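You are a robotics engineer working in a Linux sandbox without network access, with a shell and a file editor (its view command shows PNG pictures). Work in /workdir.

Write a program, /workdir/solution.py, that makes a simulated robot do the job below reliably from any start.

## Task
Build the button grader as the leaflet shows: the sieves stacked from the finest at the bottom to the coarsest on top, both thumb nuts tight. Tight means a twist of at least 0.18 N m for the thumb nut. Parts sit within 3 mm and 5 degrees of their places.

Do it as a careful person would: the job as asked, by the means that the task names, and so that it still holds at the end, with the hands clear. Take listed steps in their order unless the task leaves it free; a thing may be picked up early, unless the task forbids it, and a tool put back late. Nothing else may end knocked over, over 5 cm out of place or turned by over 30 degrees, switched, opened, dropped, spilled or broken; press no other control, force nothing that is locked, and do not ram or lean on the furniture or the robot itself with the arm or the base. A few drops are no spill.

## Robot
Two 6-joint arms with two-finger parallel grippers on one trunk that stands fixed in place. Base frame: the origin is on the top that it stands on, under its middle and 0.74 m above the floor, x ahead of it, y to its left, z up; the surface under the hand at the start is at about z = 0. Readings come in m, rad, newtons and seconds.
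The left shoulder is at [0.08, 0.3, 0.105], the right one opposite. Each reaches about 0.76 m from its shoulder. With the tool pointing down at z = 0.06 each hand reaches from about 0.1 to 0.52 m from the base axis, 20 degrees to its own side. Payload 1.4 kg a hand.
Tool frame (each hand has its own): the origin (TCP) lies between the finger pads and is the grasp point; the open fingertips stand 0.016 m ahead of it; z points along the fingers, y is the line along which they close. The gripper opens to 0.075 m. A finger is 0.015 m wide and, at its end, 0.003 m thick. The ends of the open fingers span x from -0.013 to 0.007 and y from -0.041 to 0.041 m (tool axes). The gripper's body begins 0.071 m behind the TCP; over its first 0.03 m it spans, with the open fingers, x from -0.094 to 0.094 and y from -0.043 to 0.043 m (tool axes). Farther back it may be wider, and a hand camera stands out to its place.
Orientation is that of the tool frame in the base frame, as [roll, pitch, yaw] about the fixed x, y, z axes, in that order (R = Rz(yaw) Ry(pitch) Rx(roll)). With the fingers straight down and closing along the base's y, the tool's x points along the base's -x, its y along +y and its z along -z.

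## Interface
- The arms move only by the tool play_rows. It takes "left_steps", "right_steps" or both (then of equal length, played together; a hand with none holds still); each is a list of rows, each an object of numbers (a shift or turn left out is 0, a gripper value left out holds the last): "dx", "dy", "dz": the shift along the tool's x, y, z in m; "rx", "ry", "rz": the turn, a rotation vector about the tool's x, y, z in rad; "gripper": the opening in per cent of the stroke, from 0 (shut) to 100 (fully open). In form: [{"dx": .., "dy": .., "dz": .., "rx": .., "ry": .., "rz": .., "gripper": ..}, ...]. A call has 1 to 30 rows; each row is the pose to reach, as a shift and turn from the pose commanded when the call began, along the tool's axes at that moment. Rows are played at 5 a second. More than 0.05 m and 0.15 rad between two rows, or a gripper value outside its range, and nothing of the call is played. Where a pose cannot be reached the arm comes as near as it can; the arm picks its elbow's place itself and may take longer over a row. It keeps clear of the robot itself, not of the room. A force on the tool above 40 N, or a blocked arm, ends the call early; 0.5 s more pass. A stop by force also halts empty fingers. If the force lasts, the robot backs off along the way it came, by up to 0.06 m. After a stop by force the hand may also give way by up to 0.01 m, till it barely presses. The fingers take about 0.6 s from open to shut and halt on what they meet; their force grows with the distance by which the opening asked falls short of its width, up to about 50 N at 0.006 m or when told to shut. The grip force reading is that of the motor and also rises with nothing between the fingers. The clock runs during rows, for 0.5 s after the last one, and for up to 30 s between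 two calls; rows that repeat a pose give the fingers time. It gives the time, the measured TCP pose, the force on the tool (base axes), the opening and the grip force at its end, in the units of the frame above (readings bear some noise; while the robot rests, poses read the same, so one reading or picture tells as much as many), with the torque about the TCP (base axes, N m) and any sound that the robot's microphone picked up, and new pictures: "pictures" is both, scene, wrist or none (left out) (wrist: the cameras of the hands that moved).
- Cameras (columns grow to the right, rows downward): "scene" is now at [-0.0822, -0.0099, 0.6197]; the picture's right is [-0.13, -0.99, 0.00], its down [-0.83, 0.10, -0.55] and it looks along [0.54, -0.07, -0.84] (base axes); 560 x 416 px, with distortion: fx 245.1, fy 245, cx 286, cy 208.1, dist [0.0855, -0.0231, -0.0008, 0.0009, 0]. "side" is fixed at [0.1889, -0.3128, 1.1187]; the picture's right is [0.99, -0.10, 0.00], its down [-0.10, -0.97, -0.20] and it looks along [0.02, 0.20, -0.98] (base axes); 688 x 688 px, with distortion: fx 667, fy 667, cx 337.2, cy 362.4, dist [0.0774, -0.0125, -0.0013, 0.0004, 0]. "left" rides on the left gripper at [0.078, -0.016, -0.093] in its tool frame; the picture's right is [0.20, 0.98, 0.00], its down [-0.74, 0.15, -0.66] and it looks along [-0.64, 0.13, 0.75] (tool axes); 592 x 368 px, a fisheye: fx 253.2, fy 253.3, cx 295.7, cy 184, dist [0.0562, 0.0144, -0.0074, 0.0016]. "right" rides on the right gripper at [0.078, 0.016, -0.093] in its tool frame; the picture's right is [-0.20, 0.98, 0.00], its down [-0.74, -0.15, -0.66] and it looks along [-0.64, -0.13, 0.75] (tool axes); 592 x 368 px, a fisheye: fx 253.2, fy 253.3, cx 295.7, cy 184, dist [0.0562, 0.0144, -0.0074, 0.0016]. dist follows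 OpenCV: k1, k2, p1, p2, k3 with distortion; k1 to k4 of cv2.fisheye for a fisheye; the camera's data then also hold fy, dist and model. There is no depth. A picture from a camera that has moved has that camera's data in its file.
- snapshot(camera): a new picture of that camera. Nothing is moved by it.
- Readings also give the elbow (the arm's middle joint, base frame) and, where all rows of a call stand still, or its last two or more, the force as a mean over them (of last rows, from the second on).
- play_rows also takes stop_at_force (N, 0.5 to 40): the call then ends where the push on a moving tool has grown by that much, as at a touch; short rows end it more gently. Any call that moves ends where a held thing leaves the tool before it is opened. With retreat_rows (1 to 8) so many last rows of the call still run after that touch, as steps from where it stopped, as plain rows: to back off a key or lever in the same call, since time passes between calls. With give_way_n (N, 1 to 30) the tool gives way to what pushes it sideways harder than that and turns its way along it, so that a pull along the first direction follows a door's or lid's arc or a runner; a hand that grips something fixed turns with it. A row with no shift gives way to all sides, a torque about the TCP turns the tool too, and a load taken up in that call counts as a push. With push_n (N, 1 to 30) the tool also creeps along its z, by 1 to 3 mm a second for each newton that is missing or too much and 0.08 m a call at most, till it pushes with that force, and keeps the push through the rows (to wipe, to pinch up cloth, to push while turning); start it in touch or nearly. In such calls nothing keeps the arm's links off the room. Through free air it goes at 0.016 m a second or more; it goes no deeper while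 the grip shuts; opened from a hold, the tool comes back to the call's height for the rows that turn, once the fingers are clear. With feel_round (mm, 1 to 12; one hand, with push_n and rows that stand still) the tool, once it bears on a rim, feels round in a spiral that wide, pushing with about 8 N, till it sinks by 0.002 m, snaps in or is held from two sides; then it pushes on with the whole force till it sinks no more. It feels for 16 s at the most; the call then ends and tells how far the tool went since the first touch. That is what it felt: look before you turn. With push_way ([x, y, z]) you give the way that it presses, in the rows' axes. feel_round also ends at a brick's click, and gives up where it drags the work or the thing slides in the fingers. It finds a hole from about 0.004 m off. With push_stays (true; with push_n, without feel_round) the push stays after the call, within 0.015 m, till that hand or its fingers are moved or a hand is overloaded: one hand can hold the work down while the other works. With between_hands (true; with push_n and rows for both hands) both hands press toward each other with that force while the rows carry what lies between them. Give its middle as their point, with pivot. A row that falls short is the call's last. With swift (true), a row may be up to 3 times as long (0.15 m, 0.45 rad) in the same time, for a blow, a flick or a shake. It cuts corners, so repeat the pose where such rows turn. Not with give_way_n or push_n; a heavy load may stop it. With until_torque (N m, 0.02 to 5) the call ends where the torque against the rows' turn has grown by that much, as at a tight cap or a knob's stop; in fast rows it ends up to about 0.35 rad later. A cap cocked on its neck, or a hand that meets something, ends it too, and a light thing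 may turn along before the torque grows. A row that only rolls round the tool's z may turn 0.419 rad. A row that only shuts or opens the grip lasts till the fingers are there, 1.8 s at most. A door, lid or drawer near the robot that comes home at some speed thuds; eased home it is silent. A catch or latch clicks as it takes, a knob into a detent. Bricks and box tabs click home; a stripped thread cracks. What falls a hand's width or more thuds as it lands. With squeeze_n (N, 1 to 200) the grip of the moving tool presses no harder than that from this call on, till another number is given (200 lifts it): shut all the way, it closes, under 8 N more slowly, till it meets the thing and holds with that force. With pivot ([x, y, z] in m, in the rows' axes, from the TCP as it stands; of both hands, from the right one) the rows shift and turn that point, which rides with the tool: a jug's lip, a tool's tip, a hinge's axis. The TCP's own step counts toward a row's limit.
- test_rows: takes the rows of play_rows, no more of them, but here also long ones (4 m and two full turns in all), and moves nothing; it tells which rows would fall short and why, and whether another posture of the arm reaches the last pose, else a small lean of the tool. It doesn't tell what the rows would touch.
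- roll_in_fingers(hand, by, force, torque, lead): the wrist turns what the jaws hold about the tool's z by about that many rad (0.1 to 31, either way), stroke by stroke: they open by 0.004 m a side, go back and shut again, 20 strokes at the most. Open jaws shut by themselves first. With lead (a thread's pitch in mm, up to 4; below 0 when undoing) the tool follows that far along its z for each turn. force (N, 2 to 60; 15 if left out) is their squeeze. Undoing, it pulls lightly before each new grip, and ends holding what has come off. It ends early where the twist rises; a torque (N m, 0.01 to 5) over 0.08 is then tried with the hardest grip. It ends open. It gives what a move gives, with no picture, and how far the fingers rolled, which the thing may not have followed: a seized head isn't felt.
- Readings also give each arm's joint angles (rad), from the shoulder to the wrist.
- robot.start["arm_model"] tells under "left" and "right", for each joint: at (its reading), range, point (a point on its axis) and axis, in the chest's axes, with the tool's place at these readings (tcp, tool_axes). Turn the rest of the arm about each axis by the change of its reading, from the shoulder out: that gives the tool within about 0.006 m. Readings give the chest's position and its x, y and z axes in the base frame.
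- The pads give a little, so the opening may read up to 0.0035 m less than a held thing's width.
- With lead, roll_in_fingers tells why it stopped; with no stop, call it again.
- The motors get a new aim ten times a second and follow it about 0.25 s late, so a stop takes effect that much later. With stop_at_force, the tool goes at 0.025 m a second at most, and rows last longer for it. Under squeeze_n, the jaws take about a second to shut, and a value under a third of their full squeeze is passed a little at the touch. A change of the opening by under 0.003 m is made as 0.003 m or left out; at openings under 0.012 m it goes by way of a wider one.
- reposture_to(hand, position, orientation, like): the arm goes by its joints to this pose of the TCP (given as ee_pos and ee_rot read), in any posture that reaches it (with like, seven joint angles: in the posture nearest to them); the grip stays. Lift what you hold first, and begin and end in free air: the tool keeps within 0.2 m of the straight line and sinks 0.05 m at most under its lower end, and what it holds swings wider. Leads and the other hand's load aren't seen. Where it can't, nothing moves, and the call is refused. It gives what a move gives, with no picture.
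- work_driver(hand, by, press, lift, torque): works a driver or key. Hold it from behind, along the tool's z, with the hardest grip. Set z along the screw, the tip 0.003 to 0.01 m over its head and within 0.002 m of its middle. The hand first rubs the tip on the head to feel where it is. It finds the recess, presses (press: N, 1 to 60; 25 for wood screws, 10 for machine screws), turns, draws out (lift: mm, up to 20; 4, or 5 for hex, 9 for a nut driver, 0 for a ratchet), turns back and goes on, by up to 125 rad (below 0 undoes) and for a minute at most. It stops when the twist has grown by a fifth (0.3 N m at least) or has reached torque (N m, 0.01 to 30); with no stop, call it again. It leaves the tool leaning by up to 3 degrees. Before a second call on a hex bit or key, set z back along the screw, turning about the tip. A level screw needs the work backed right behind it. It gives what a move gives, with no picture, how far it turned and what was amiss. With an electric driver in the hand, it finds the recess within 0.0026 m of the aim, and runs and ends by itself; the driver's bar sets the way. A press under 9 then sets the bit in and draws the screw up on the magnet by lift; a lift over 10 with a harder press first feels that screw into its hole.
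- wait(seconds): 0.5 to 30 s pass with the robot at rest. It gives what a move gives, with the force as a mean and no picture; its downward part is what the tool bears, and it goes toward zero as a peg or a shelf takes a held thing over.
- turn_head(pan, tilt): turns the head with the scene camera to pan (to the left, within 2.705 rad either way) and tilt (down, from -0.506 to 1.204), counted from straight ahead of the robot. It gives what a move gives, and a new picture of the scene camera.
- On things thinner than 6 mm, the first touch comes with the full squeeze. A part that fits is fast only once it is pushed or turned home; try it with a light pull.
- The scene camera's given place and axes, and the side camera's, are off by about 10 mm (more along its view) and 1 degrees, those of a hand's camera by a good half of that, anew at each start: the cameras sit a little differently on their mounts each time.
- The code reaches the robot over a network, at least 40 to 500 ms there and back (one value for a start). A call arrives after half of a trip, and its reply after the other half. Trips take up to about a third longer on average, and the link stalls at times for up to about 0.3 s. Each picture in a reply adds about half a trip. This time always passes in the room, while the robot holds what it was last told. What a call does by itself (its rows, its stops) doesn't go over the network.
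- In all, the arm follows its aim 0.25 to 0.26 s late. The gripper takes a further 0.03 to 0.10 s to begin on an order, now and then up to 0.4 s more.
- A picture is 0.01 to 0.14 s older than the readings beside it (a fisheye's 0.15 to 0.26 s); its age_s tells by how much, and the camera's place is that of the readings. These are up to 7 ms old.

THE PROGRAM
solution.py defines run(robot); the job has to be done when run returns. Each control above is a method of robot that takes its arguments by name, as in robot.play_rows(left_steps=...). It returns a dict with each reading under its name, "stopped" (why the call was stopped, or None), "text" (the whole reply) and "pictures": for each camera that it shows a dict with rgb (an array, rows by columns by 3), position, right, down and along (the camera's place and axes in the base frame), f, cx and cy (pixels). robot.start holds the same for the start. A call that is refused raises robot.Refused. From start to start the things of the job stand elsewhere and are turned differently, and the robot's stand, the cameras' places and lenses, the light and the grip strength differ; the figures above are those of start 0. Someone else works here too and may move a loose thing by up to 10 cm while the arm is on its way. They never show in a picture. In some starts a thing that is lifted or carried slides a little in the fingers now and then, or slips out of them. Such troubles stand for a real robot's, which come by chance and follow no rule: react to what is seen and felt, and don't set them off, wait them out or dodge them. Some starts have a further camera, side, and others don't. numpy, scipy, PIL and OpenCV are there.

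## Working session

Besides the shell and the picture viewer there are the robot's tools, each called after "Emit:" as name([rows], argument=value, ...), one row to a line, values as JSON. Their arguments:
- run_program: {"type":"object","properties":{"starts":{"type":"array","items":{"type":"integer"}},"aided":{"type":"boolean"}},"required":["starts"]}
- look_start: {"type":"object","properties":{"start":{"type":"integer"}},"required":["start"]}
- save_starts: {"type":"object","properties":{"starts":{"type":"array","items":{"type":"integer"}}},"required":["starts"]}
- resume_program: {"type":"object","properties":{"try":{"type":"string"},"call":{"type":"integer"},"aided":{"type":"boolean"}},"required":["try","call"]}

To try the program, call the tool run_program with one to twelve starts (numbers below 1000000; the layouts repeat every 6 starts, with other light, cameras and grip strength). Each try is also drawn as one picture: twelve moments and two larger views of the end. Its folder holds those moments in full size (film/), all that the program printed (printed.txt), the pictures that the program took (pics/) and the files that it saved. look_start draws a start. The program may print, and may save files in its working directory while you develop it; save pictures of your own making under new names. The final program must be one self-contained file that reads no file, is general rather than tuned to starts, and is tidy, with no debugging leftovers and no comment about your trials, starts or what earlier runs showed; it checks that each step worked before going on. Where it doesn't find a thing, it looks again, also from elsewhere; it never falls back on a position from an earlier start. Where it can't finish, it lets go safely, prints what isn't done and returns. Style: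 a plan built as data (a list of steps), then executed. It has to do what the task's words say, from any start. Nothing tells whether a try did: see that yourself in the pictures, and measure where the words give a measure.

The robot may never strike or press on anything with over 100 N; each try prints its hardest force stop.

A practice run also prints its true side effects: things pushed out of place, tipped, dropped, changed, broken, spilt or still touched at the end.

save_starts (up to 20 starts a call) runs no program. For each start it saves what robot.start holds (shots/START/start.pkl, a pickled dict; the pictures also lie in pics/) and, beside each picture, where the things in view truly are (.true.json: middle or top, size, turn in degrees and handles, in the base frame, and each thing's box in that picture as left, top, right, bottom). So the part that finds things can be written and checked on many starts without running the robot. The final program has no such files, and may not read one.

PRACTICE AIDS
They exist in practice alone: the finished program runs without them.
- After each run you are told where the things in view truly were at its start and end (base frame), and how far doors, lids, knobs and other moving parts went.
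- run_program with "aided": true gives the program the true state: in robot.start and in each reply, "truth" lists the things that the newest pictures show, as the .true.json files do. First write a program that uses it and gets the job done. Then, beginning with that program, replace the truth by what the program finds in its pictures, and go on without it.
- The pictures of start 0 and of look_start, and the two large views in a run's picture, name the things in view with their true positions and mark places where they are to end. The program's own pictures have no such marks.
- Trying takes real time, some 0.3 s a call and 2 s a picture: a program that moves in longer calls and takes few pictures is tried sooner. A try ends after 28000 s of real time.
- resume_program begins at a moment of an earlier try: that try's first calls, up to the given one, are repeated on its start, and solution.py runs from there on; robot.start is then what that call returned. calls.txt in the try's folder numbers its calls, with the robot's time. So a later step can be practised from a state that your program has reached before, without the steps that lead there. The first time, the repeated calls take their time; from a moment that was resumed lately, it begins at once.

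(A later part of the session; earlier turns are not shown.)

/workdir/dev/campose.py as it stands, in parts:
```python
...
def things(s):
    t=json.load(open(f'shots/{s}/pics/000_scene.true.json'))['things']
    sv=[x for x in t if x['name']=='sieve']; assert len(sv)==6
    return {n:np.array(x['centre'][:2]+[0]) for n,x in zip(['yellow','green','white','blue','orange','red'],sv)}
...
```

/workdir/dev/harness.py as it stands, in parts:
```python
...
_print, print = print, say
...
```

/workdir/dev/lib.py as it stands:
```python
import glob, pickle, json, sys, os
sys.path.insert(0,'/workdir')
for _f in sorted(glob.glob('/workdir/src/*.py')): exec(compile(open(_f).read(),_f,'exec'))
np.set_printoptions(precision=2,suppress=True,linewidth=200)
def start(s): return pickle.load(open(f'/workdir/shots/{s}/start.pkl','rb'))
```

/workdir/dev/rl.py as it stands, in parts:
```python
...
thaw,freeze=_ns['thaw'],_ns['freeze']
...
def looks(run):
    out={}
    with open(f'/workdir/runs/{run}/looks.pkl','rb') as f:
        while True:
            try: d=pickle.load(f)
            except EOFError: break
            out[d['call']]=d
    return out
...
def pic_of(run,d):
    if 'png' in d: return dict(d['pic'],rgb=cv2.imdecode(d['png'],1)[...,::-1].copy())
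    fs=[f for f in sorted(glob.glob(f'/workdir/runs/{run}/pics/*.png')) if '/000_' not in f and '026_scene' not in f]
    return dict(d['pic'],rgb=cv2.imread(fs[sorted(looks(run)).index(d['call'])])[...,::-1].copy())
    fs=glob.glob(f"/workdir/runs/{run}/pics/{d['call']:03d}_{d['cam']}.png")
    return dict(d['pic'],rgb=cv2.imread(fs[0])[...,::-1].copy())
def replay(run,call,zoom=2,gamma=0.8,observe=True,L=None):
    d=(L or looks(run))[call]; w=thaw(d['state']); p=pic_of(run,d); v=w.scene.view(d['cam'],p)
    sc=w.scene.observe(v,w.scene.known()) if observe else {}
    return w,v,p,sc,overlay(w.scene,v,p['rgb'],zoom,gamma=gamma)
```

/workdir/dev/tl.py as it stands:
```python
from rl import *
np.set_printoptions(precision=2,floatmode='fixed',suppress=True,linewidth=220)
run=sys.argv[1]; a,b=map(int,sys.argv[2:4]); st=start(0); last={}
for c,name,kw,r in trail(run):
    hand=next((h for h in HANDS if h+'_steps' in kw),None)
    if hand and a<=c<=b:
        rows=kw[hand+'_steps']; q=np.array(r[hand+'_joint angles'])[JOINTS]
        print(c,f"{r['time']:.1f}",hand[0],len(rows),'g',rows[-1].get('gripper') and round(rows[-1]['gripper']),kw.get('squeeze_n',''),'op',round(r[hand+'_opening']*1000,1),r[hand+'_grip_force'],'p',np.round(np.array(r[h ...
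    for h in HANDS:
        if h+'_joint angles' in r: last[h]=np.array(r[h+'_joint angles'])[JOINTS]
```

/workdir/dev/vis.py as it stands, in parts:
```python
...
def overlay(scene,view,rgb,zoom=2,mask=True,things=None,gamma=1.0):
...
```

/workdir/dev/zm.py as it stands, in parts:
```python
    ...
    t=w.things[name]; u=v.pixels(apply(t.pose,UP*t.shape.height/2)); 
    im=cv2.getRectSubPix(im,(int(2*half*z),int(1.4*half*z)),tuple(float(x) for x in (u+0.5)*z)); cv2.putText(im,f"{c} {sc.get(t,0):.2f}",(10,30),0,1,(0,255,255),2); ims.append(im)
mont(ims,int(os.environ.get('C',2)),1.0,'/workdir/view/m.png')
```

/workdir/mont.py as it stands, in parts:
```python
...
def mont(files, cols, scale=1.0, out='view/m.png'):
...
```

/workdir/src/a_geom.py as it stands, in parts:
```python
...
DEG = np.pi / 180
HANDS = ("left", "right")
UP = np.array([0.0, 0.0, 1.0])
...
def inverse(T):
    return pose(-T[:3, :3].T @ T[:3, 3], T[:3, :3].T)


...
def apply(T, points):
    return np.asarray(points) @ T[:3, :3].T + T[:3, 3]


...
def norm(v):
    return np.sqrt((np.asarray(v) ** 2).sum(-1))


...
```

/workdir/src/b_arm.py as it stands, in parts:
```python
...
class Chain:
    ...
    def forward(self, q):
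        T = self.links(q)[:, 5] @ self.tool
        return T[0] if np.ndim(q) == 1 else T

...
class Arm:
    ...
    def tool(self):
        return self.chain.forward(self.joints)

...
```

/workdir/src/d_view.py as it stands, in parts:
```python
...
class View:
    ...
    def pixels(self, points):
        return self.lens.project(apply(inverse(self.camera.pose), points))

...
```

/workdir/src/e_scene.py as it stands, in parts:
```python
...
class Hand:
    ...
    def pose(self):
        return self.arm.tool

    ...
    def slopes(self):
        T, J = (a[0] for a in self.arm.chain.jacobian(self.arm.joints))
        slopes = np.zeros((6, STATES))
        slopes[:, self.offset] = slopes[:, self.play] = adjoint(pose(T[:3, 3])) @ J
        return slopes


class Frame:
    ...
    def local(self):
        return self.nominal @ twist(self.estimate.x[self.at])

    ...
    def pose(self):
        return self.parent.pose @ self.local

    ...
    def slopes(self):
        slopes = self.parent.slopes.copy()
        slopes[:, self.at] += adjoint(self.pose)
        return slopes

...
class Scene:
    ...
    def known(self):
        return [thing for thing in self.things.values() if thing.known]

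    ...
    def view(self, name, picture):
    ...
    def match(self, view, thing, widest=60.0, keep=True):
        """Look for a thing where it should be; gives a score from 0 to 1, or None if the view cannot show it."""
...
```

Emit:
run_program(starts=[0,1], aided=true)

```text
start 0: the program ran to its end; ended at 515 s after 344 calls; force stops 0; side effects: none; picture: runs/022_start0/film.png
truly, at the start (base frame, m): grader base middle [0.27, -0.057, 0.118], turned -90.0 degrees; catch pan middle [0.182, -0.241, 0.013], turned -84.0 degrees; sieve middle [0.368, 0.26, 0.015], turned -117.0 degrees; sieve middle [0.212, -0.414, 0.015], turned -89.0 degrees; sieve middle [0.233, 0.13, 0.015], turned -99.0 degrees; sieve middle [0.381, -0.248, 0.015], turned -93.0 degrees; sieve middle [0.214, 0.289, 0.015], turned -74.0 degrees; sieve middle [0.368, 0.13, 0.015], turned -72.0 degrees; grader lid middle [0.383, -0.391, 0.014], turned -82.0 degrees; clamp bar middle [0.41, -0.058, 0.007], turned -95.0 degrees; rubber washer middle [0.391, 0.391, 0.005], turned -82.0 degrees; rubber washer middle [0.48, -0.417, 0.005], turned -75.0 degrees; thumb nut middle [0.273, 0.393, 0.009], turned -114.0 degrees; thumb nut middle [0.231, -0.505, 0.009], turned -110.0 degrees; leaflet middle [0.569, 0.242, 0.133], turned -88.0 degrees
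truly, at the end (base frame, m): grader base middle [0.27, -0.057, 0.118], turned -90.0 degrees; catch pan middle [0.182, -0.241, 0.013], turned -84.0 degrees; sieve middle [0.368, 0.26, 0.015], turned -117.0 degrees; sieve middle [0.212, -0.414, 0.015], turned -89.0 degrees; sieve middle [0.233, 0.13, 0.015], turned -99.0 degrees; sieve middle [0.381, -0.248, 0.015], turned -93.0 degrees; sieve middle [0.214, 0.289, 0.015], turned -74.0 degrees; sieve middle [0.368, 0.13, 0.015], turned -72.0 degrees; grader lid middle [0.383, -0.391, 0.014], turned -82.0 degrees; clamp bar middle [0.41, -0.058, 0.007], turned -95.0 degrees; rubber washer middle [0.394, 0.394, 0.005], turned -90.0 degrees; rubber washer middle [0.482, -0.415, 0.005], turned -75.0 degrees; thumb nut middle [0.273, 0.393, 0.009], turned -114.0 degrees; thumb nut middle [0.231, -0.505, 0.009], turned -110.0 degrees; leaflet middle [0.569, 0.242, 0.133], turned -88.0 degrees
truly, parts that move: light switch rocker turns from -7 (shut) to 7 (open) degrees: 7 at the start, 7 to 7 on the way, 7 at the end
[67] TEST left 35 0 7.5 steps at [-0.7  0.2 13.3] [(26.0, 0.1, np.float64(-0.1)), (23.0, 0.1, np.float64(-0.3)), (21.2, 9.4, np.float64(-0.1)), (19.9, 21.2, np.float64(0.2)), (19.0, 33.1, np.float64(0.0))]
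[81] TEST left 35 0 7.5 8 at [-0.1 -0.2 13.6] [(20.9, 8.2, np.float64(0.3))]
[99] TEST left 35 3 6 8 at [ 2.2  0.3 10.8] [(20.9, 9.1, np.float64(-0.0))]
[113] TEST left 25 0 6 8 at [-0.8 -0.9 12.4] [(21.0, 9.2, np.float64(-0.0))]
[129] TEST left 25 3 6 8 at [ 2.0  0.2 12.2] [(21.0, 9.0, np.float64(0.2))]
[144] TEST left 25 3 6 15 at [ 2.1  0.0 11.2] [(20.8, 10.9, np.float64(-0.2))]
[158] TEST left 35 3 6 pos at [ 1.1 -0.0 11.2] [(21.3, 6.3, np.float64(0.1))]
[184] TEST left 25 3 6 steps at [ 2.2 -0.1 11.3] [(26.3, 0.1, np.float64(-0.1)), (23.3, 0.1, np.float64(-0.1)), (20.8, 10.0, np.float64(-0.1)), (19.5, 23.3, np.float64(0.1)), (18.8, 32.3, np.float64(0.1))]
[214] TEST right 35 0 7.5 steps at [ 0.9  0.6 13.1] [(26.0, 0.1, np.float64(0.0)), (23.0, 0.2, np.float64(-0.2)), (21.3, 10.7, np.float64(-0.3)), (19.9, 23.3, np.float64(0.0)), (18.6, 43.9, np.float64(-0.0))]
[232] TEST right 35 0 7.5 8 at [ 3.2 -0.4 13.1] [(21.5, 9.0, np.float64(-0.1))]
[248] TEST right 35 3 6 8 at [ 2.7 -0.5 10.7] [(21.5, 8.6, np.float64(-0.1))]
[264] TEST right 25 0 6 8 at [-1.1  0.6 12.4] [(21.5, 8.4, np.float64(0.0))]
[282] TEST right 25 3 6 8 at [ 3.3 -0.7 11.5] [(22.0, 6.1, np.float64(0.0))]
[300] TEST right 25 3 6 15 at [-0.4 -1.4 13.1] [(21.1, 11.7, np.float64(-0.1))]
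[315] TEST right 35 3 6 pos at [ 1.2  1.1 11.4] [(21.2, 10.5, np.float64(-0.0))]
[341] TEST right 25 3 6 steps at [ 1.5 -0.0 11.2] [(26.2, 0.1, np.float64(-0.2)), (23.2, 0.1, np.float64(0.1)), (21.3, 10.8, np.float64(0.0)), (20.0, 22.1, np.float64(0.1)), (18.6, 42.8, np.float64(-0.1))]

start 1: the program ran to its end; ended at 469 s after 334 calls; force stops 0; side effects: none; picture: runs/022_start1/film.png
truly, at the start (base frame, m): grader base middle [0.246, -0.065, 0.118], turned -96.0 degrees; catch pan middle [0.212, -0.249, 0.013], turned -85.0 degrees; sieve middle [0.369, 0.258, 0.015], turned -111.0 degrees; sieve middle [0.223, -0.397, 0.015], turned -115.0 degrees; sieve middle [0.206, 0.129, 0.015], turned -90.0 degrees; sieve middle [0.407, -0.262, 0.015], turned -88.0 degrees; sieve middle [0.216, 0.269, 0.015], turned -89.0 degrees; sieve middle [0.368, 0.13, 0.015], turned -72.0 degrees; grader lid middle [0.366, -0.397, 0.014], turned -89.0 degrees; clamp bar middle [0.409, -0.083, 0.007], turned -96.0 degrees; rubber washer middle [0.369, 0.392, 0.005], turned -63.0 degrees; rubber washer middle [0.317, -0.476, 0.005], turned -95.0 degrees; thumb nut middle [0.28, 0.367, 0.009], turned -84.0 degrees; thumb nut middle [0.195, -0.517, 0.009], turned -121.0 degrees; leaflet middle [0.554, 0.213, 0.133], turned -90.0 degrees
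truly, at the end (base frame, m): grader base middle [0.246, -0.065, 0.118], turned -96.0 degrees; catch pan middle [0.212, -0.249, 0.013], turned -85.0 degrees; sieve middle [0.369, 0.258, 0.015], turned -111.0 degrees; sieve middle [0.223, -0.397, 0.015], turned -115.0 degrees; sieve middle [0.206, 0.129, 0.015], turned -90.0 degrees; sieve middle [0.407, -0.262, 0.015], turned -88.0 degrees; sieve middle [0.216, 0.269, 0.015], turned -89.0 degrees; sieve middle [0.368, 0.13, 0.015], turned -72.0 degrees; grader lid middle [0.366, -0.397, 0.014], turned -89.0 degrees; clamp bar middle [0.409, -0.083, 0.007], turned -96.0 degrees; rubber washer middle [0.373, 0.391, 0.005], turned -59.0 degrees; rubber washer middle [0.325, -0.471, 0.005], turned -79.0 degrees; thumb nut middle [0.28, 0.367, 0.009], turned -84.0 degrees; thumb nut middle [0.195, -0.517, 0.009], turned -121.0 degrees; leaflet middle [0.554, 0.213, 0.133], turned -90.0 degrees
truly, parts that move: light switch rocker turns from -7 (shut) to 7 (open) degrees: 7 at the start, 7 to 7 on the way, 7 at the end
[65] TEST left 35 0 7.5 steps at [ 1.7  0.6 13.8] [(25.9, 0.0, np.float64(0.3)), (23.1, 0.0, np.float64(-0.0)), (20.6, 10.4, np.float64(-0.3)), (19.2, 26.8, np.float64(-0.2)), (18.5, 37.8, np.float64(0.2))]
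[80] TEST left 35 0 7.5 8 at [-1.0  0.9 13.9] [(20.6, 10.5, np.float64(0.1))]
[94] TEST left 35 3 6 8 at [ 1.7 -1.0 11.8] [(20.6, 10.9, np.float64(0.2))]
[109] TEST left 25 0 6 8 at [-2.2  1.1 12.6] [(21.0, 10.8, np.float64(0.2))]
[123] TEST left 25 3 6 8 at [ 2.0 -0.8 12.1] [(21.0, 10.3, np.float64(0.2))]
[137] TEST left 25 3 6 15 at [ 2.7 -0.1 11.6] [(20.6, 11.9, np.float64(0.1))]
[151] TEST left 35 3 6 pos at [ 1.9  0.2 10.2] [(18.2, 47.3, np.float64(-0.2))]
[179] TEST left 25 3 6 steps at [ 0.6 -1.1 11.6] [(26.2, 0.1, np.float64(-0.0)), (23.1, 0.1, np.float64(0.1)), (18.2, 47.6, np.float64(0.1)), (19.2, 25.9, np.float64(0.1)), (18.5, 36.7, np.float64(-0.1))]
[212] TEST right 35 0 7.5 steps at [-1.2  0.1 13.4] [(25.9, 0.0, np.float64(-0.1)), (23.1, 0.2, np.float64(0.1)), (18.5, 48.1, np.float64(-0.2)), (19.6, 27.9, np.float64(0.2)), (18.9, 37.9, np.float64(-0.2))]
[226] TEST right 35 0 7.5 8 at [-1.3 -0.7 15.0] [(21.3, 7.2, np.float64(0.1))]
[240] TEST right 35 3 6 8 at [ 0.8 -1.1 12.5] [(21.0, 9.9, np.float64(0.1))]
[254] TEST right 25 0 6 8 at [-2.0  0.2 12.2] [(21.3, 5.1, np.float64(-0.1))]
[272] TEST right 25 3 6 8 at [ 2.3  0.0 12.6] [(21.0, 8.8, np.float64(0.1))]
[287] TEST right 25 3 6 15 at [ 1.3 -0.1 11.6] [(20.6, 12.2, np.float64(-0.1))]
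[303] TEST right 35 3 6 pos at [ 1.4 -1.8 12.3] [(21.0, 8.9, np.float64(0.2))]
[331] TEST right 25 3 6 steps at [ 2.4  0.2 12.1] [(26.2, 0.1, np.float64(-0.1)), (23.1, 0.1, np.float64(-0.0)), (17.8, 46.0, np.float64(0.1)), (19.6, 22.1, np.float64(-0.1)), (18.5, 38.1, np.float64(-0.0))]
```

```bash
cd /workdir && python3 dev/tl.py 022_start1 48 82 | cut -c1-200; grep -n "look" runs/022_start1/log.txt | sed -n 8,20p | cut -c1-200; python3 dev/tl.py 021_start1 1000 1050 | cut -c1-200
```

```text
51 87.8 l 6 g 35 200 op 25.9 0.0 p [361.0, 387.5, 17.6] F [-2.1, 0.2, 0.1] T -0.02 dq [ 0.11  0.00  0.00  0.00 -0.11 -0.06] 
54 91.4 l 6 g 31 200 op 23.1 0.0 p [361.0, 387.8, 17.6] F [-1.8, 0.6, 0.7] T -0.02 dq [-0.11  0.00  0.00  0.00  0.11  0.00] 
57 95.0 l 6 g 27 200 op 20.6 10.4 p [360.9, 388.7, 17.4] F [-0.1, -0.9, 0.5] T 0.01 dq [-0.17  0.00  0.00  0.00 -0.11  0.00] 
60 98.8 l 6 g 23 200 op 19.2 26.8 p [361.0, 388.8, 17.4] F [-1.6, -1.7, 1.2] T 0.0 dq [0.00 0.00 0.00 0.00 0.00 0.00] 
63 102.6 l 6 g 19 200 op 18.5 37.8 p [360.9, 389.0, 17.5] F [-0.4, -0.5, 0.5] T -0.01 dq [0.00 0.00 0.00 0.00 0.00 0.00] 
66 106.5 l 6 g 59 200 op 43.7 0.0 p [360.9, 389.1, 17.5] F [0.7, -1.2, 0.3] T 0.03 dq [-0.11  0.00  0.00  0.00  0.00  0.00] 
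67 108.1 l 4 g None  op 43.7 0.1 p [358.9, 388.1, 33.2] F [0.3, -0.9, -6.0] T 0.0 dq [ 0.23 -2.23 -2.29  4.87  0.11  0.00] 
68 109.1 l 1 g None  op 43.7 0.0 p [356.2, 389.5, 32.4] F [-5.2, -3.1, -2.8] T 0.11 dq [-0.80  0.11 -0.11  0.74 -0.92 -0.74] 
71 112.4 l 4 g None  op 43.7 0.0 p [361.9, 389.4, 19.9] F [-0.6, 1.7, 4.5] T -0.14 dq [ 0.92  2.12  1.89 -4.87  1.32  0.69] 
74 115.7 l 4 g None  op 43.7 0.0 p [360.5, 388.0, 18.4] F [-0.9, -1.0, 1.0] T 0.02 dq [-0.17  0.06  0.00  0.52 -0.80 -0.11] 
75 117.3 l 4 g None  op 43.7 0.0 p [358.8, 387.3, 16.6] F [-0.8, -0.6, -0.1] T 0.03 dq [ 0.00  0.23  0.00  0.40 -0.06  0.00] 
78 122.6 l 6 g 0.0 8 op 20.6 10.5 p [358.9, 387.5, 16.8] F [0.1, -1.0, 0.3] T -0.01 dq [-0.11  0.00  0.00  0.00 -0.06  0.00] 
81 126.4 l 6 g 59 200 op 43.7 0.0 p [359.0, 387.4, 16.8] F [2.1, 0.1, 0.2] T 0.0 dq [0.00 0.00 0.00 0.00 0.00 0.00] 
82 128.0 l 4 g None  op 43.7 0.1 p [356.9, 386.9, 33.3] F [1.0, -0.3, -5.1] T 0.06 dq [ 0.00 -2.29 -2.41  4.98  0.00  0.00] 
13:[42 76s]    look left left washer:0.97 | base [-6.7 -4.1  0.4] tilt 0.2/0 yaw -1.4; left washer [  0.9 -11.4  -0.5] tilt 0.0/0;
14:[45 80s]    look left left washer:0.95 | base [-6.6 -4.0  0.4] tilt 0.2/0 yaw -1.5; left washer [ -0.1 -11.7  -0.4] tilt 0.1/0;
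15:[48 83s]    look left left washer:0.92 | base [-6.6 -4.0  0.4] tilt 0.2/0 yaw -1.5; left washer [ -0.5 -11.8  -0.4] tilt 0.1/0;
16:[50 85s]    look left left washer:0.96 | base [-6.6 -4.0  0.4] tilt 0.2/0 yaw -1.5; left washer [ -0.7 -11.9  -0.4] tilt 0.1/0;
18:[70 110s]    look left left washer:0.88 | base [-6.5 -4.0  0.4] tilt 0.2/0 yaw -1.5; left washer [  0.4 -11.3  -0.4] tilt 0.1/0;
19:[73 114s]    look left left washer:0.81 | base [-6.5 -4.1  0.4] tilt 0.2/0 yaw -1.5; left washer [ -0.1 -12.0  -0.4] tilt 0.1/0;
20:[77 118s]    look left left washer:0.92 | base [-6.5 -4.1  0.4] tilt 0.2/0 yaw -1.5; left washer [ -0.4 -11.9  -0.4] tilt 0.1/0;
22:[85 130s]    look left left washer:0.94 | base [-6.5 -4.1  0.4] tilt 0.2/0 yaw -1.5; left washer [ -0.4 -11.6  -0.4] tilt 0.2/0;
23:[88 134s]    look left left washer:0.85 | base [-6.5 -4.1  0.4] tilt 0.2/0 yaw -1.5; left washer [ -0.4 -11.8  -0.3] tilt 0.2/0;
24:[91 137s]    look left left washer:0.92 | base [-6.5 -4.2  0.4] tilt 0.2/0 yaw -1.5; left washer [ -0.9 -12.0  -0.3] tilt 0.2/0;
26:[99 150s]    look left left washer:0.91 | base [-6.5 -4.1  0.4] tilt 0.2/0 yaw -1.5; left washer [  0.6 -11.1  -0.3] tilt 0.2/0;
27:[102 153s]    look left left washer:0.78 | base [-6.5 -4.1  0.4] tilt 0.2/0 yaw -1.5; left washer [ -0.1 -11.5  -0.3] tilt 0.2/0;
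28:[106 158s]    look left left washer:0.91 | base [-6.5 -4.2  0.4] tilt 0.2/0 yaw -1.5; left washer [ -0.1 -11.6  -0.3] tilt 0.2/0;
1001 1611.2 l 6 g None  op 44.4 0.1 p [358.7, 383.1, 38.0] F [-0.6, 1.2, 5.2] T 0.02 dq [  0.46   4.93   7.51 -12.66  -1.09   0.69] 
1004 1614.5 l 4 g None  op 44.4 0.1 p [359.2, 385.6, 18.4] F [-0.3, 1.2, 4.5] T -0.01 dq [ 0.23  3.50  2.12 -4.58  1.09 -0.17] 
1007 1617.8 l 4 g None  op 44.4 0.1 p [359.4, 387.1, 18.1] F [0.1, -0.5, -1.7] T 0.04 dq [-0.29  0.00  0.00  0.29 -0.17 -0.63] 
1008 1619.4 l 4 g None  op 44.4 0.0 p [358.2, 387.6, 17.7] F [-0.3, -1.0, 0.0] T -0.05 dq [0.00 0.00 0.00 0.23 0.29 0.11] 
1009 1623.8 l 6 g 0.0 8 op 0.0 0.1 p [358.2, 387.6, 18.3] F [0.4, -1.2, -0.9] T 0.01 dq [ 0.00 -0.06 -0.11  0.00 -0.11 -0.11] 
1010 1626.1 l 6 g 59 200 op 43.7 0.0 p [358.2, 387.5, 18.2] F [-0.5, 0.2, 0.0] T 0.01 dq [0.00 0.00 0.00 0.00 0.00 0.00] 
1011 1628.2 l 6 g None  op 43.7 0.2 p [355.5, 386.0, 53.6] F [1.1, 0.4, -5.0] T 0.03 dq [ 0.06 -5.10 -5.50 11.17  0.00  0.11] 
1012 1630.2 l 4 g 59  op 43.7 0.0 p [358.7, 387.1, 80.8] F [-7.0, -1.2, -4.0] T -0.14 dq [ 0.00  1.89 -9.91 12.20  0.23  0.63] 
1015 1633.8 l 6 g None  op 43.7 0.0 p [366.9, 386.6, 40.7] F [-0.3, 0.4, 5.1] T 0.06 dq [  0.11   4.81   6.25 -12.09  -0.69   0.17] 
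1018 1637.1 l 4 g None  op 43.7 0.0 p [365.2, 389.4, 20.7] F [0.9, -1.0, 5.0] T -0.01 dq [-0.29  2.86  2.06 -3.84  0.40 -0.52] 
1021 1640.4 l 4 g None  op 43.7 0.1 p [367.1, 389.5, 19.6] F [0.5, -1.1, 0.9] T 0.03 dq [ 0.11  0.29  0.00 -0.29 -0.23 -0.23] 
1022 1644.8 l 6 g 0.0 8 op 0.0 0.0 p [367.4, 388.6, 21.5] F [0.3, -1.2, 2.3] T 0.0 dq [ 0.06 -0.40  0.00  0.11  0.00  0.00] 
1023 1647.2 l 6 g 59 200 op 43.7 0.1 p [367.4, 388.1, 21.5] F [-0.8, -0.2, 0.9] T -0.01 dq [0.00 0.00 0.00 0.11 0.00 0.00] 
1024 1649.1 l 6 g None  op 43.7 0.1 p [365.5, 388.2, 56.6] F [0.3, -0.5, -5.6] T 0.04 dq [ 0.00 -3.78 -5.79 10.20  0.00  0.11] 
1025 1652.5 l 11 g 59  op 43.7 0.1 p [367.5, 382.8, 80.5] F [-7.6, 1.1, -3.4] T -0.09 dq [  7.45   8.71 -16.90  24.06  23.38  48.01] 
1028 1656.1 l 5 g None  op 43.7 0.0 p [381.1, 379.6, 43.0] F [0.3, 0.7, 4.2] T -0.05 dq [  0.40   4.01   4.93 -10.31  -1.15   0.92] 
1031 1659.4 l 4 g None  op 43.7 0.3 p [380.2, 381.0, 23.7] F [-0.6, -0.6, 4.4] T 0.02 dq [-0.11  2.06  2.29 -3.78  0.46 -0.52] 
1034 1662.6 l 4 g None  op 43.7 0.0 p [379.1, 381.8, 20.3] F [-0.2, 0.0, 1.2] T -0.01 dq [-0.11  0.52  0.00  0.29  0.00  0.11] 
1035 1664.2 l 4 g None  op 43.7 0.0 p [377.9, 382.1, 19.9] F [-2.6, -0.2, 0.3] T 0.02 dq [-0.11  0.00  0.00  0.17  0.00 -0.29] 
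1036 1668.9 l 6 g 0.0 8 op 0.0 15.4 p [377.7, 381.3, 22.4] F [-0.6, -1.2, 2.4] T -0.05 dq [ 0.11 -0.40 -0.06  0.40 -0.06  0.11] 
1037 1671.0 l 6 g 59 200 op 44.4 0.1 p [378.0, 380.7, 22.7] F [-1.4, 0.1, 0.5] T -0.05 dq [0.11 0.00 0.00 0.00 0.00 0.00] 
1038 1672.8 l 5 g None  op 44.4 0.2 p [375.2, 380.7, 55.4] F [-0.3, 0.3, -4.7] T -0.08 dq [ 0.00 -2.52 -5.50  9.11  0.00  0.00] 
1039 1676.9 l 14 g 59  op 44.4 0.0 p [376.1, 388.2, 83.8] F [7.3, 1.4, 2.5] T 0.13 dq [-10.89 -11.97   8.48 -13.12 -33.80 -62.85] 
1042 1680.6 l 6 g None  op 44.4 0.1 p [374.5, 396.8, 39.6] F [0.5, -1.1, 4.7] T 0.0 dq [ -0.80   3.55   7.51 -11.29   1.26  -1.15] 
1045 1683.9 l 4 g None  op 44.4 0.0 p [375.3, 394.8, 20.6] F [-0.3, 0.0, 4.8] T 0.01 dq [-0.11  2.81  1.89 -3.72 -0.69  0.57] 
1048 1687.2 l 4 g None  op 44.4 0.0 p [373.4, 396.9, 19.5] F [1.2, 0.1, 0.3] T 0.04 dq [ 0.00  0.00  0.00  0.40  0.80 -0.40] 
1049 1690.5 l 6 g 0.0 8 op 17.5 0.3 p [373.8, 397.1, 20.4] F [-0.8, 0.0, -0.5] T 0.01 dq [ 0.11 -0.06  0.00  0.11  0.11  0.00] stopped in row 5 (left hand): the force on the tool passed i
1050 1692.7 l 7 g None  op 17.5 0.0 p [371.9, 396.0, 75.9] F [0.2, -1.4, -5.2] T 0.02 dq [ 0.00 -5.21 -9.34 15.18  0.00  0.11] 
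```

```bash
cd /workdir && cat > dev/mt.py <<'EOF'
from rl import *
np.set_printoptions(precision=2,floatmode='fixed',suppress=True,linewidth=220)
for run in sys.argv[1:]:
    L=looks(run); cs=sorted(L)
    print(run)
    for c in cs[::max(1,len(cs)//14)]:
        w=thaw(L[c]['state']); E=w.scene.estimate; out=[]
        for h in HANDS:
            cam=w.scene.cameras[h]; x=E.x[cam.at]; s=np.sqrt(np.diag(E.P)[cam.at])
            out.append(f"{h[0]} {cam.local[:3,3]*1000} r{x[3:]/DEG} s{s[2]*1000:.2f} off{w.arms[h].offset/DEG}")
        print(c,L[c]['cam'][0],*out[:1])
EOF
python3 dev/mt.py 022_start1 019_start1 021_start1
```

```text
022_start1
5 l l [ 77.50 -16.00 -93.50] r[0.00 0.00 0.00] s10.00 off[0.00 0.00 0.00 0.00 0.00 0.00]
26 r l [ 76.35 -11.06 -96.11] r[0.35 0.65 0.55] s0.25 off[-0.28  0.90 -0.41 -0.45  0.48  0.32]
45 l l [ 76.33 -11.10 -96.12] r[0.36 0.67 0.55] s0.25 off[ 2.02 -0.09  0.17 -0.17  0.86  2.17]
62 l l [ 76.31 -11.09 -96.20] r[0.39 0.67 0.55] s0.25 off[ 1.95 -0.15  0.23 -0.23  0.77  2.09]
85 l l [ 76.30 -11.09 -96.20] r[0.39 0.67 0.55] s0.25 off[ 1.95 -0.08  0.20 -0.21  0.64  2.08]
106 l l [ 76.29 -11.10 -96.20] r[0.40 0.67 0.55] s0.25 off[ 1.93 -0.04  0.17 -0.20  0.59  2.00]
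128 l l [ 76.28 -11.11 -96.20] r[0.40 0.67 0.55] s0.25 off[ 1.93  0.00  0.17 -0.22  0.58  1.98]
148 l l [ 76.28 -11.11 -96.19] r[0.40 0.68 0.55] s0.25 off[ 1.92  0.05  0.13 -0.21  0.50  2.00]
170 l l [ 76.28 -11.11 -96.17] r[0.40 0.68 0.55] s0.25 off[ 1.93  0.09  0.11 -0.18  0.53  1.99]
192 r l [ 76.28 -11.11 -96.17] r[0.40 0.67 0.55] s0.25 off[ 1.83  0.07  0.12 -0.18  0.52  1.97]
212 r l [ 76.28 -11.11 -96.17] r[0.40 0.67 0.55] s0.25 off[ 1.79  0.06  0.13 -0.18  0.51  1.95]
234 r l [ 76.28 -11.10 -96.16] r[0.40 0.67 0.55] s0.25 off[ 1.74  0.04  0.14 -0.18  0.50  1.93]
254 r l [ 76.28 -11.10 -96.16] r[0.40 0.67 0.55] s0.25 off[ 1.70  0.04  0.15 -0.18  0.49  1.91]
280 r l [ 76.28 -11.10 -96.16] r[0.40 0.67 0.55] s0.25 off[ 1.69  0.04  0.15 -0.18  0.49  1.90]
303 r l [ 76.28 -11.10 -96.16] r[0.40 0.67 0.55] s0.25 off[ 1.65  0.03  0.15 -0.18  0.48  1.88]
325 r l [ 76.28 -11.10 -96.16] r[0.40 0.67 0.55] s0.25 off[ 1.65  0.03  0.15 -0.18  0.48  1.88]
019_start1
6 l l [ 77.50 -16.00 -93.50] r[0.00 0.00 0.00] s10.00 off[0.00 0.00 0.00 0.00 0.00 0.00]
39 l l [ 76.33 -11.09 -96.12] r[0.36 0.66 0.55] s0.25 off[ 1.40 -0.19  0.27 -0.57  0.57  1.31]
70 r l [ 76.32 -11.11 -96.12] r[0.37 0.67 0.55] s0.25 off[ 2.13  0.18  0.00 -0.47  0.71  1.75]
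116 l l [ 76.28 -11.11 -96.22] r[0.40 0.68 0.56] s0.25 off[ 2.26  0.06  0.02 -0.44  0.87  1.94]
163 l l [ 76.23 -11.10 -96.34] r[0.46 0.68 0.57] s0.24 off[ 2.19  0.01  0.05 -0.54  0.79  1.69]
208 r l [ 76.27 -11.09 -96.29] r[0.43 0.67 0.56] s0.24 off[ 2.03  0.14  0.06 -0.54  0.86  1.61]
257 r l [ 76.26 -11.10 -96.30] r[0.44 0.68 0.56] s0.24 off[ 2.05  0.18  0.00 -0.52  0.87  1.67]
307 r l [ 76.25 -11.09 -96.31] r[0.44 0.67 0.56] s0.24 off[ 2.06  0.16  0.03 -0.52  0.88  1.65]
350 l l [ 76.25 -11.09 -96.23] r[0.43 0.67 0.56] s0.24 off[ 1.92  0.30  0.04 -0.58  0.88  1.55]
397 r l [ 76.26 -11.10 -96.24] r[0.43 0.68 0.56] s0.24 off[ 1.96  0.34  0.01 -0.60  0.93  1.57]
446 l l [ 76.32 -11.10 -96.25] r[0.39 0.67 0.57] s0.24 off[ 1.98  0.40 -0.02 -0.65  0.95  1.65]
486 l l [ 76.34 -11.06 -96.37] r[0.40 0.65 0.58] s0.23 off[ 1.93  0.35  0.04 -0.68  0.96  1.69]
535 l l [ 76.33 -11.07 -96.38] r[0.40 0.66 0.58] s0.23 off[ 1.94  0.33  0.05 -0.63  0.98  1.68]
593 r l [ 76.32 -11.04 -96.43] r[0.42 0.65 0.58] s0.23 off[ 1.93  0.32  0.06 -0.64  0.99  1.68]
635 r l [ 76.32 -11.03 -96.44] r[0.43 0.65 0.58] s0.23 off[ 1.94  0.32  0.06 -0.63  0.99  1.68]
673 r l [ 76.32 -11.03 -96.45] r[0.43 0.64 0.58] s0.23 off[ 1.95  0.33  0.05 -0.63  0.99  1.69]
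021_start1
693 r l [ 76.31 -11.03 -96.45] r[0.43 0.64 0.58] s0.23 off[ 1.95  0.33  0.04 -0.63  0.99  1.70]
720 l l [ 76.30 -11.06 -96.44] r[0.44 0.66 0.58] s0.23 off[ 1.93  0.40 -0.00 -0.63  0.98  1.67]
747 l l [ 76.28 -11.07 -96.44] r[0.44 0.67 0.59] s0.23 off[ 1.91  0.40 -0.00 -0.64  0.96  1.66]
785 r l [ 76.28 -11.08 -96.44] r[0.45 0.67 0.59] s0.23 off[ 1.92  0.39 -0.01 -0.63  0.96  1.67]
809 r l [ 76.27 -11.10 -96.45] r[0.45 0.68 0.59] s0.23 off[ 1.87  0.43 -0.03 -0.64  0.96  1.63]
832 r l [ 76.27 -11.10 -96.44] r[0.45 0.68 0.59] s0.23 off[ 1.87  0.42 -0.02 -0.64  0.95  1.63]
857 r l [ 76.27 -11.10 -96.44] r[0.45 0.68 0.59] s0.23 off[ 1.87  0.42 -0.02 -0.64  0.94  1.63]
880 r l [ 76.26 -11.10 -96.44] r[0.45 0.68 0.59] s0.23 off[ 1.87  0.42 -0.02 -0.64  0.94  1.63]
903 r l [ 76.27 -11.10 -96.43] r[0.45 0.68 0.59] s0.23 off[ 1.87  0.42 -0.02 -0.64  0.94  1.63]
940 r l [ 76.27 -11.10 -96.43] r[0.45 0.68 0.59] s0.23 off[ 1.89  0.42 -0.03 -0.62  0.95  1.64]
962 l l [ 76.26 -11.11 -96.43] r[0.45 0.69 0.59] s0.23 off[ 1.86  0.45 -0.04 -0.63  0.94  1.61]
981 l l [ 76.26 -11.12 -96.43] r[0.46 0.69 0.59] s0.23 off[ 1.86  0.45 -0.05 -0.63  0.94  1.61]
1017 l l [ 76.24 -11.11 -96.47] r[0.47 0.69 0.59] s0.23 off[ 1.84  0.37  0.05 -0.58  0.90  1.62]
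1052 l l [ 76.21 -11.08 -96.46] r[0.49 0.68 0.59] s0.23 off[ 1.85  0.33  0.10 -0.62  0.90  1.67]
1082 l l [ 76.17 -11.09 -96.50] r[0.52 0.69 0.60] s0.23 off[ 1.86  0.30  0.14 -0.62  0.95  1.66]
```

```bash
cd /workdir && cat > dev/wz.py <<'EOF'
from rl import *
np.set_printoptions(precision=2,floatmode='fixed',suppress=True,linewidth=220)
ims=[]
for run,cs in (('021_start1',(987,990,993,1006)),('022_start1',(42,45,48,50))):
    L=looks(run)
    for c in cs:
        w,v,p,sc,im=replay(run,c,zoom=4,L=L,gamma=0.7)
        t=w.things['left washer']; arm=w.arms['left']
        rel=apply(inverse(arm.tool)@t.pose,UP*0.005)*1000
        tr=min((x for x in L[c]['truth'] if x['name']=='rubber washer'),key=lambda x:norm(t.pose[:3,3]-x['centre']))
        u=v.pixels(apply(t.pose,UP*0.005))
        print(run,c,'rel',rel,'px',u,'box',tr.get('box'),'true',tr['centre'],'est',apply(t.pose,UP*0.005)*1000,'play',arm.play/DEG,'tcp',arm.tool[:3,3]*1000,'read',arm.chain.forward(arm.motors)[:3,3]*1000)
        im=cv2.getRectSubPix(im,(480,400),tuple(float(x) for x in (u+0.5)*4)); cv2.putText(im,f"{c} {sc.get(t,0):.2f}",(10,30),0,1,(0,255,255),2); ims.append(im)
mont(ims,4,1.0,'/workdir/view/m.png')
EOF
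python3 dev/wz.py
```

```text
021_start1 987 rel [36.28 -1.66 62.91] px [293.50  66.99] box None true [0.369, 0.392, 0.005] est [367.21 381.27   5.05] play [ 0.13  0.38  0.14  0.05 -0.15  0.02] tcp [360.72 381.15  77.40] read [357.20 390.60  81.50]
021_start1 990 rel [14.49 -2.93 28.38] px [283.76 121.42] box None true [0.369, 0.392, 0.005] est [364.79 378.25   5.03] play [ 0.19  0.19  0.09  0.23 -0.24  0.21] tcp [359.32 379.92  36.52] read [356.60 390.60  39.60]
021_start1 993 rel [ 2.35 -0.85 13.71] px [282.94 155.18] box None true [0.369, 0.392, 0.005] est [364.65 378.14   5.02] play [ 0.20  0.04 -0.03  0.48 -0.35  0.29] tcp [358.64 377.37  17.57] read [356.30 387.80  19.60]
021_start1 1006 rel [ 2.38  1.09 13.73] px [286.58 155.70] box None true [0.374, 0.392, 0.005] est [369.32 378.51   5.02] play [ 0.08 -0.05 -0.09  0.57 -0.40  0.45] tcp [362.69 375.67  16.99] read [360.40 386.00  18.50]
022_start1 42 rel [35.60 -2.87 63.64] px [291.51  67.16] box None true [0.369, 0.392, 0.005] est [369.88 380.61   5.04] play [-0.20 -0.16  0.15  0.10 -0.31  0.21] tcp [362.16 381.55  77.60] read [361.10 391.50  78.40]
022_start1 45 rel [10.95 -0.99 25.80] px [286.08 129.84] box None true [0.369, 0.392, 0.005] est [368.92 380.32   5.05] play [-0.24 -0.21  0.14  0.04 -0.49  0.20] tcp [362.86 379.73  32.43] read [361.50 389.80  32.70]
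022_start1 48 rel [ 1.85  0.55 14.04] px [285.47 156.03] box None true [0.369, 0.392, 0.005] est [368.54 380.23   5.07] play [-0.24 -0.23  0.13  0.12 -0.49  0.22] tcp [362.30 377.98  17.59] read [361.30 388.10  17.70]
022_start1 50 rel [ 1.73  0.61 13.76] px [285.53 156.54] box None true [0.369, 0.392, 0.005] est [368.26 380.12   5.09] play [-0.25 -0.23  0.12  0.16 -0.51  0.22] tcp [362.10 377.84  17.32] read [361.10 388.00  17.40]
```

View /workdir/view/m.png

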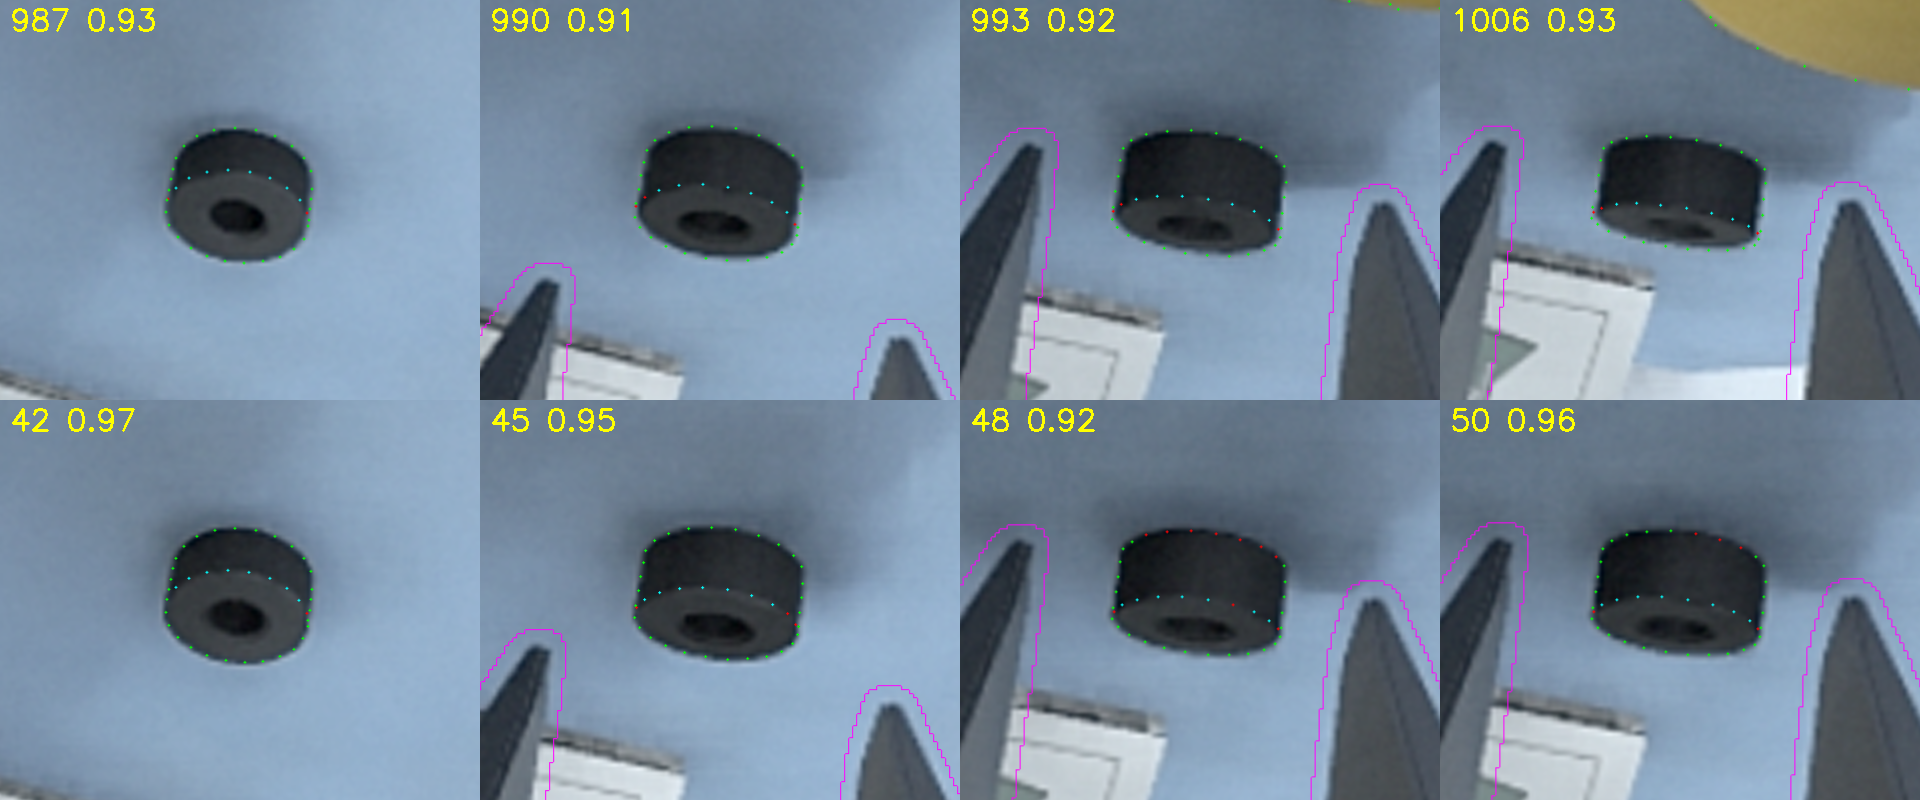

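```bash
cd /workdir && cat > dev/wz2.py <<'EOF'
from rl import *
np.set_printoptions(precision=2,floatmode='fixed',suppress=True,linewidth=220)
ims=[]
for run,cs in (('021_start1',(987,990,993,1000,1003,1006)),('022_start1',(42,45,48))):
    L=looks(run)
    for c in cs:
        d=L[c]; w=thaw(d['state']); p=pic_of(run,d); v=w.scene.view(d['cam'],p)
        t=w.things['left washer']; arm=w.arms['left']; H=w.scene.hands['left']
        def st():
            S=(H.slopes[:3]+np.cross(H.slopes[3:].T,arm.tool[:3,3]).T); R=t.slopes-H.slopes; R=R[:3]+np.cross(R[3:].T,t.pose[:3,3]).T
            P=w.scene.estimate.P
            return f"tcp-read {(arm.tool-arm.chain.forward(arm.motors))[:3,3]*1000} sz {np.sqrt((S@P@S.T)[2,2])*1000:.2f} washer-tcp {(t.pose-arm.tool)[:3,3]*1000} s {np.sqrt(np.diag(R@P@R.T))*1000}"
        print(run,c,st())
        for th in w.scene.known():
            s=w.scene.match(v,th)
            if s is not None: print('     ',th.name,f"{s:.2f} d={norm(th.pose[:3,3]-v.camera.pose[:3,3])*1000:.0f}",st())
        ims.append(overlay(w.scene,v,p['rgb'],1.0,gamma=0.8))
mont(ims,3,1.0,'/workdir/view/m.png')
EOF
python3 dev/wz2.py
```

```text
021_start1 987 tcp-read [ 4.23 -7.96 -2.63] sz 2.48 washer-tcp [  8.30  -4.18 -78.82] s [4.32 3.86 2.54]
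      left washer 0.93 d=168 tcp-read [ 3.52 -9.45 -4.10] sz 1.02 washer-tcp [  6.51   0.13 -77.35] s [1.12 0.44 1.03]
021_start1 990 tcp-read [ 3.33 -9.75 -3.46] sz 1.96 washer-tcp [  7.30   0.43 -36.09] s [2.86 1.60 2.01]
      left nut 0.90 d=80 tcp-read [  1.93 -11.52  -3.76] sz 0.60 washer-tcp [  8.54   0.86 -35.80] s [2.40 1.54 0.63]
      left washer 0.91 d=142 tcp-read [  2.72 -10.68  -3.08] sz 0.45 washer-tcp [  5.49  -1.67 -36.49] s [0.79 0.31 0.46]
021_start1 993 tcp-read [ 2.50 -9.87 -2.78] sz 1.33 washer-tcp [  6.01   0.33 -16.79] s [2.10 1.48 1.36]
      left nut 0.86 d=66 tcp-read [  2.19 -10.56  -2.19] sz 0.40 washer-tcp [  6.63   0.90 -17.38] s [1.29 1.16 0.42]
      left washer 0.92 d=135 tcp-read [  2.34 -10.43  -2.03] sz 0.35 washer-tcp [  6.03   0.78 -17.55] s [0.80 0.32 0.36]
021_start1 1000 tcp-read [  3.55 -10.17  -1.51] sz 2.14 washer-tcp [  6.93   0.11 -81.27] s [2.83 2.11 2.19]
      left washer 0.91 d=167 tcp-read [ -0.18 -10.35  -5.66] sz 0.73 washer-tcp [ 11.91   0.55 -77.12] s [0.96 0.39 0.74]
021_start1 1003 tcp-read [ 0.32 -8.32 -4.00] sz 2.03 washer-tcp [  5.91   3.52 -34.38] s [2.70 1.58 2.08]
      left nut 0.89 d=72 tcp-read [ 2.17 -9.02 -2.35] sz 0.41 washer-tcp [  4.06   3.58 -36.03] s [1.62 1.35 0.42]
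      left washer 0.95 d=142 tcp-read [ 1.90 -9.13 -2.65] sz 0.35 washer-tcp [  7.26   4.62 -35.72] s [0.79 0.33 0.37]
021_start1 1006 tcp-read [  2.62 -10.77  -2.33] sz 1.36 washer-tcp [  5.84   3.45 -16.14] s [2.05 1.47 1.40]
      left nut 0.75 d=58 tcp-read [  2.06 -10.36  -1.74] sz 0.35 washer-tcp [  6.70   2.92 -16.73] s [1.32 1.17 0.37]
      left washer 0.93 d=135 tcp-read [  2.29 -10.33  -1.51] sz 0.30 washer-tcp [  6.66   2.84 -16.97] s [0.89 0.35 0.31]
022_start1 42 tcp-read [  2.38 -10.45   0.87] sz 2.77 washer-tcp [  4.66   0.78 -79.25] s [3.82 2.35 2.82]
      yellow 0.80 d=187 tcp-read [  1.62 -10.10   0.03] sz 0.84 washer-tcp [  6.30   0.25 -78.41] s [1.76 1.38 0.84]
      left washer 0.97 d=168 tcp-read [ 1.06 -9.95 -0.80] sz 0.71 washer-tcp [  7.72  -0.94 -77.57] s [0.81 0.33 0.70]
022_start1 45 tcp-read [ 1.39 -9.95 -0.47] sz 1.99 washer-tcp [  7.00   0.76 -32.20] s [2.68 1.54 2.04]
      yellow 0.86 d=161 tcp-read [  1.81 -10.37  -0.16] sz 0.46 washer-tcp [  6.95   1.24 -32.51] s [1.42 1.16 0.47]
      left nut 0.81 d=76 tcp-read [ 1.27 -9.94 -0.08] sz 0.37 washer-tcp [  7.37   1.12 -32.58] s [1.29 1.15 0.40]
      left washer 0.95 d=141 tcp-read [  1.36 -10.07  -0.27] sz 0.35 washer-tcp [  6.07   0.59 -32.37] s [0.66 0.27 0.37]
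022_start1 48 tcp-read [  1.38 -10.01  -0.21] sz 1.23 washer-tcp [  6.24   2.23 -17.44] s [1.96 1.38 1.27]
      yellow 0.85 d=155 tcp-read [  1.55 -10.02   0.03] sz 0.37 washer-tcp [  6.24   2.38 -17.67] s [1.38 1.14 0.39]
      left nut 0.74 d=65 tcp-read [  0.97 -10.02   0.02] sz 0.30 washer-tcp [  6.93   2.52 -17.66] s [1.23 1.11 0.33]
      left washer 0.92 d=135 tcp-read [  1.00 -10.12  -0.11] sz 0.29 washer-tcp [  6.25   2.25 -17.52] s [0.66 0.27 0.31]
```

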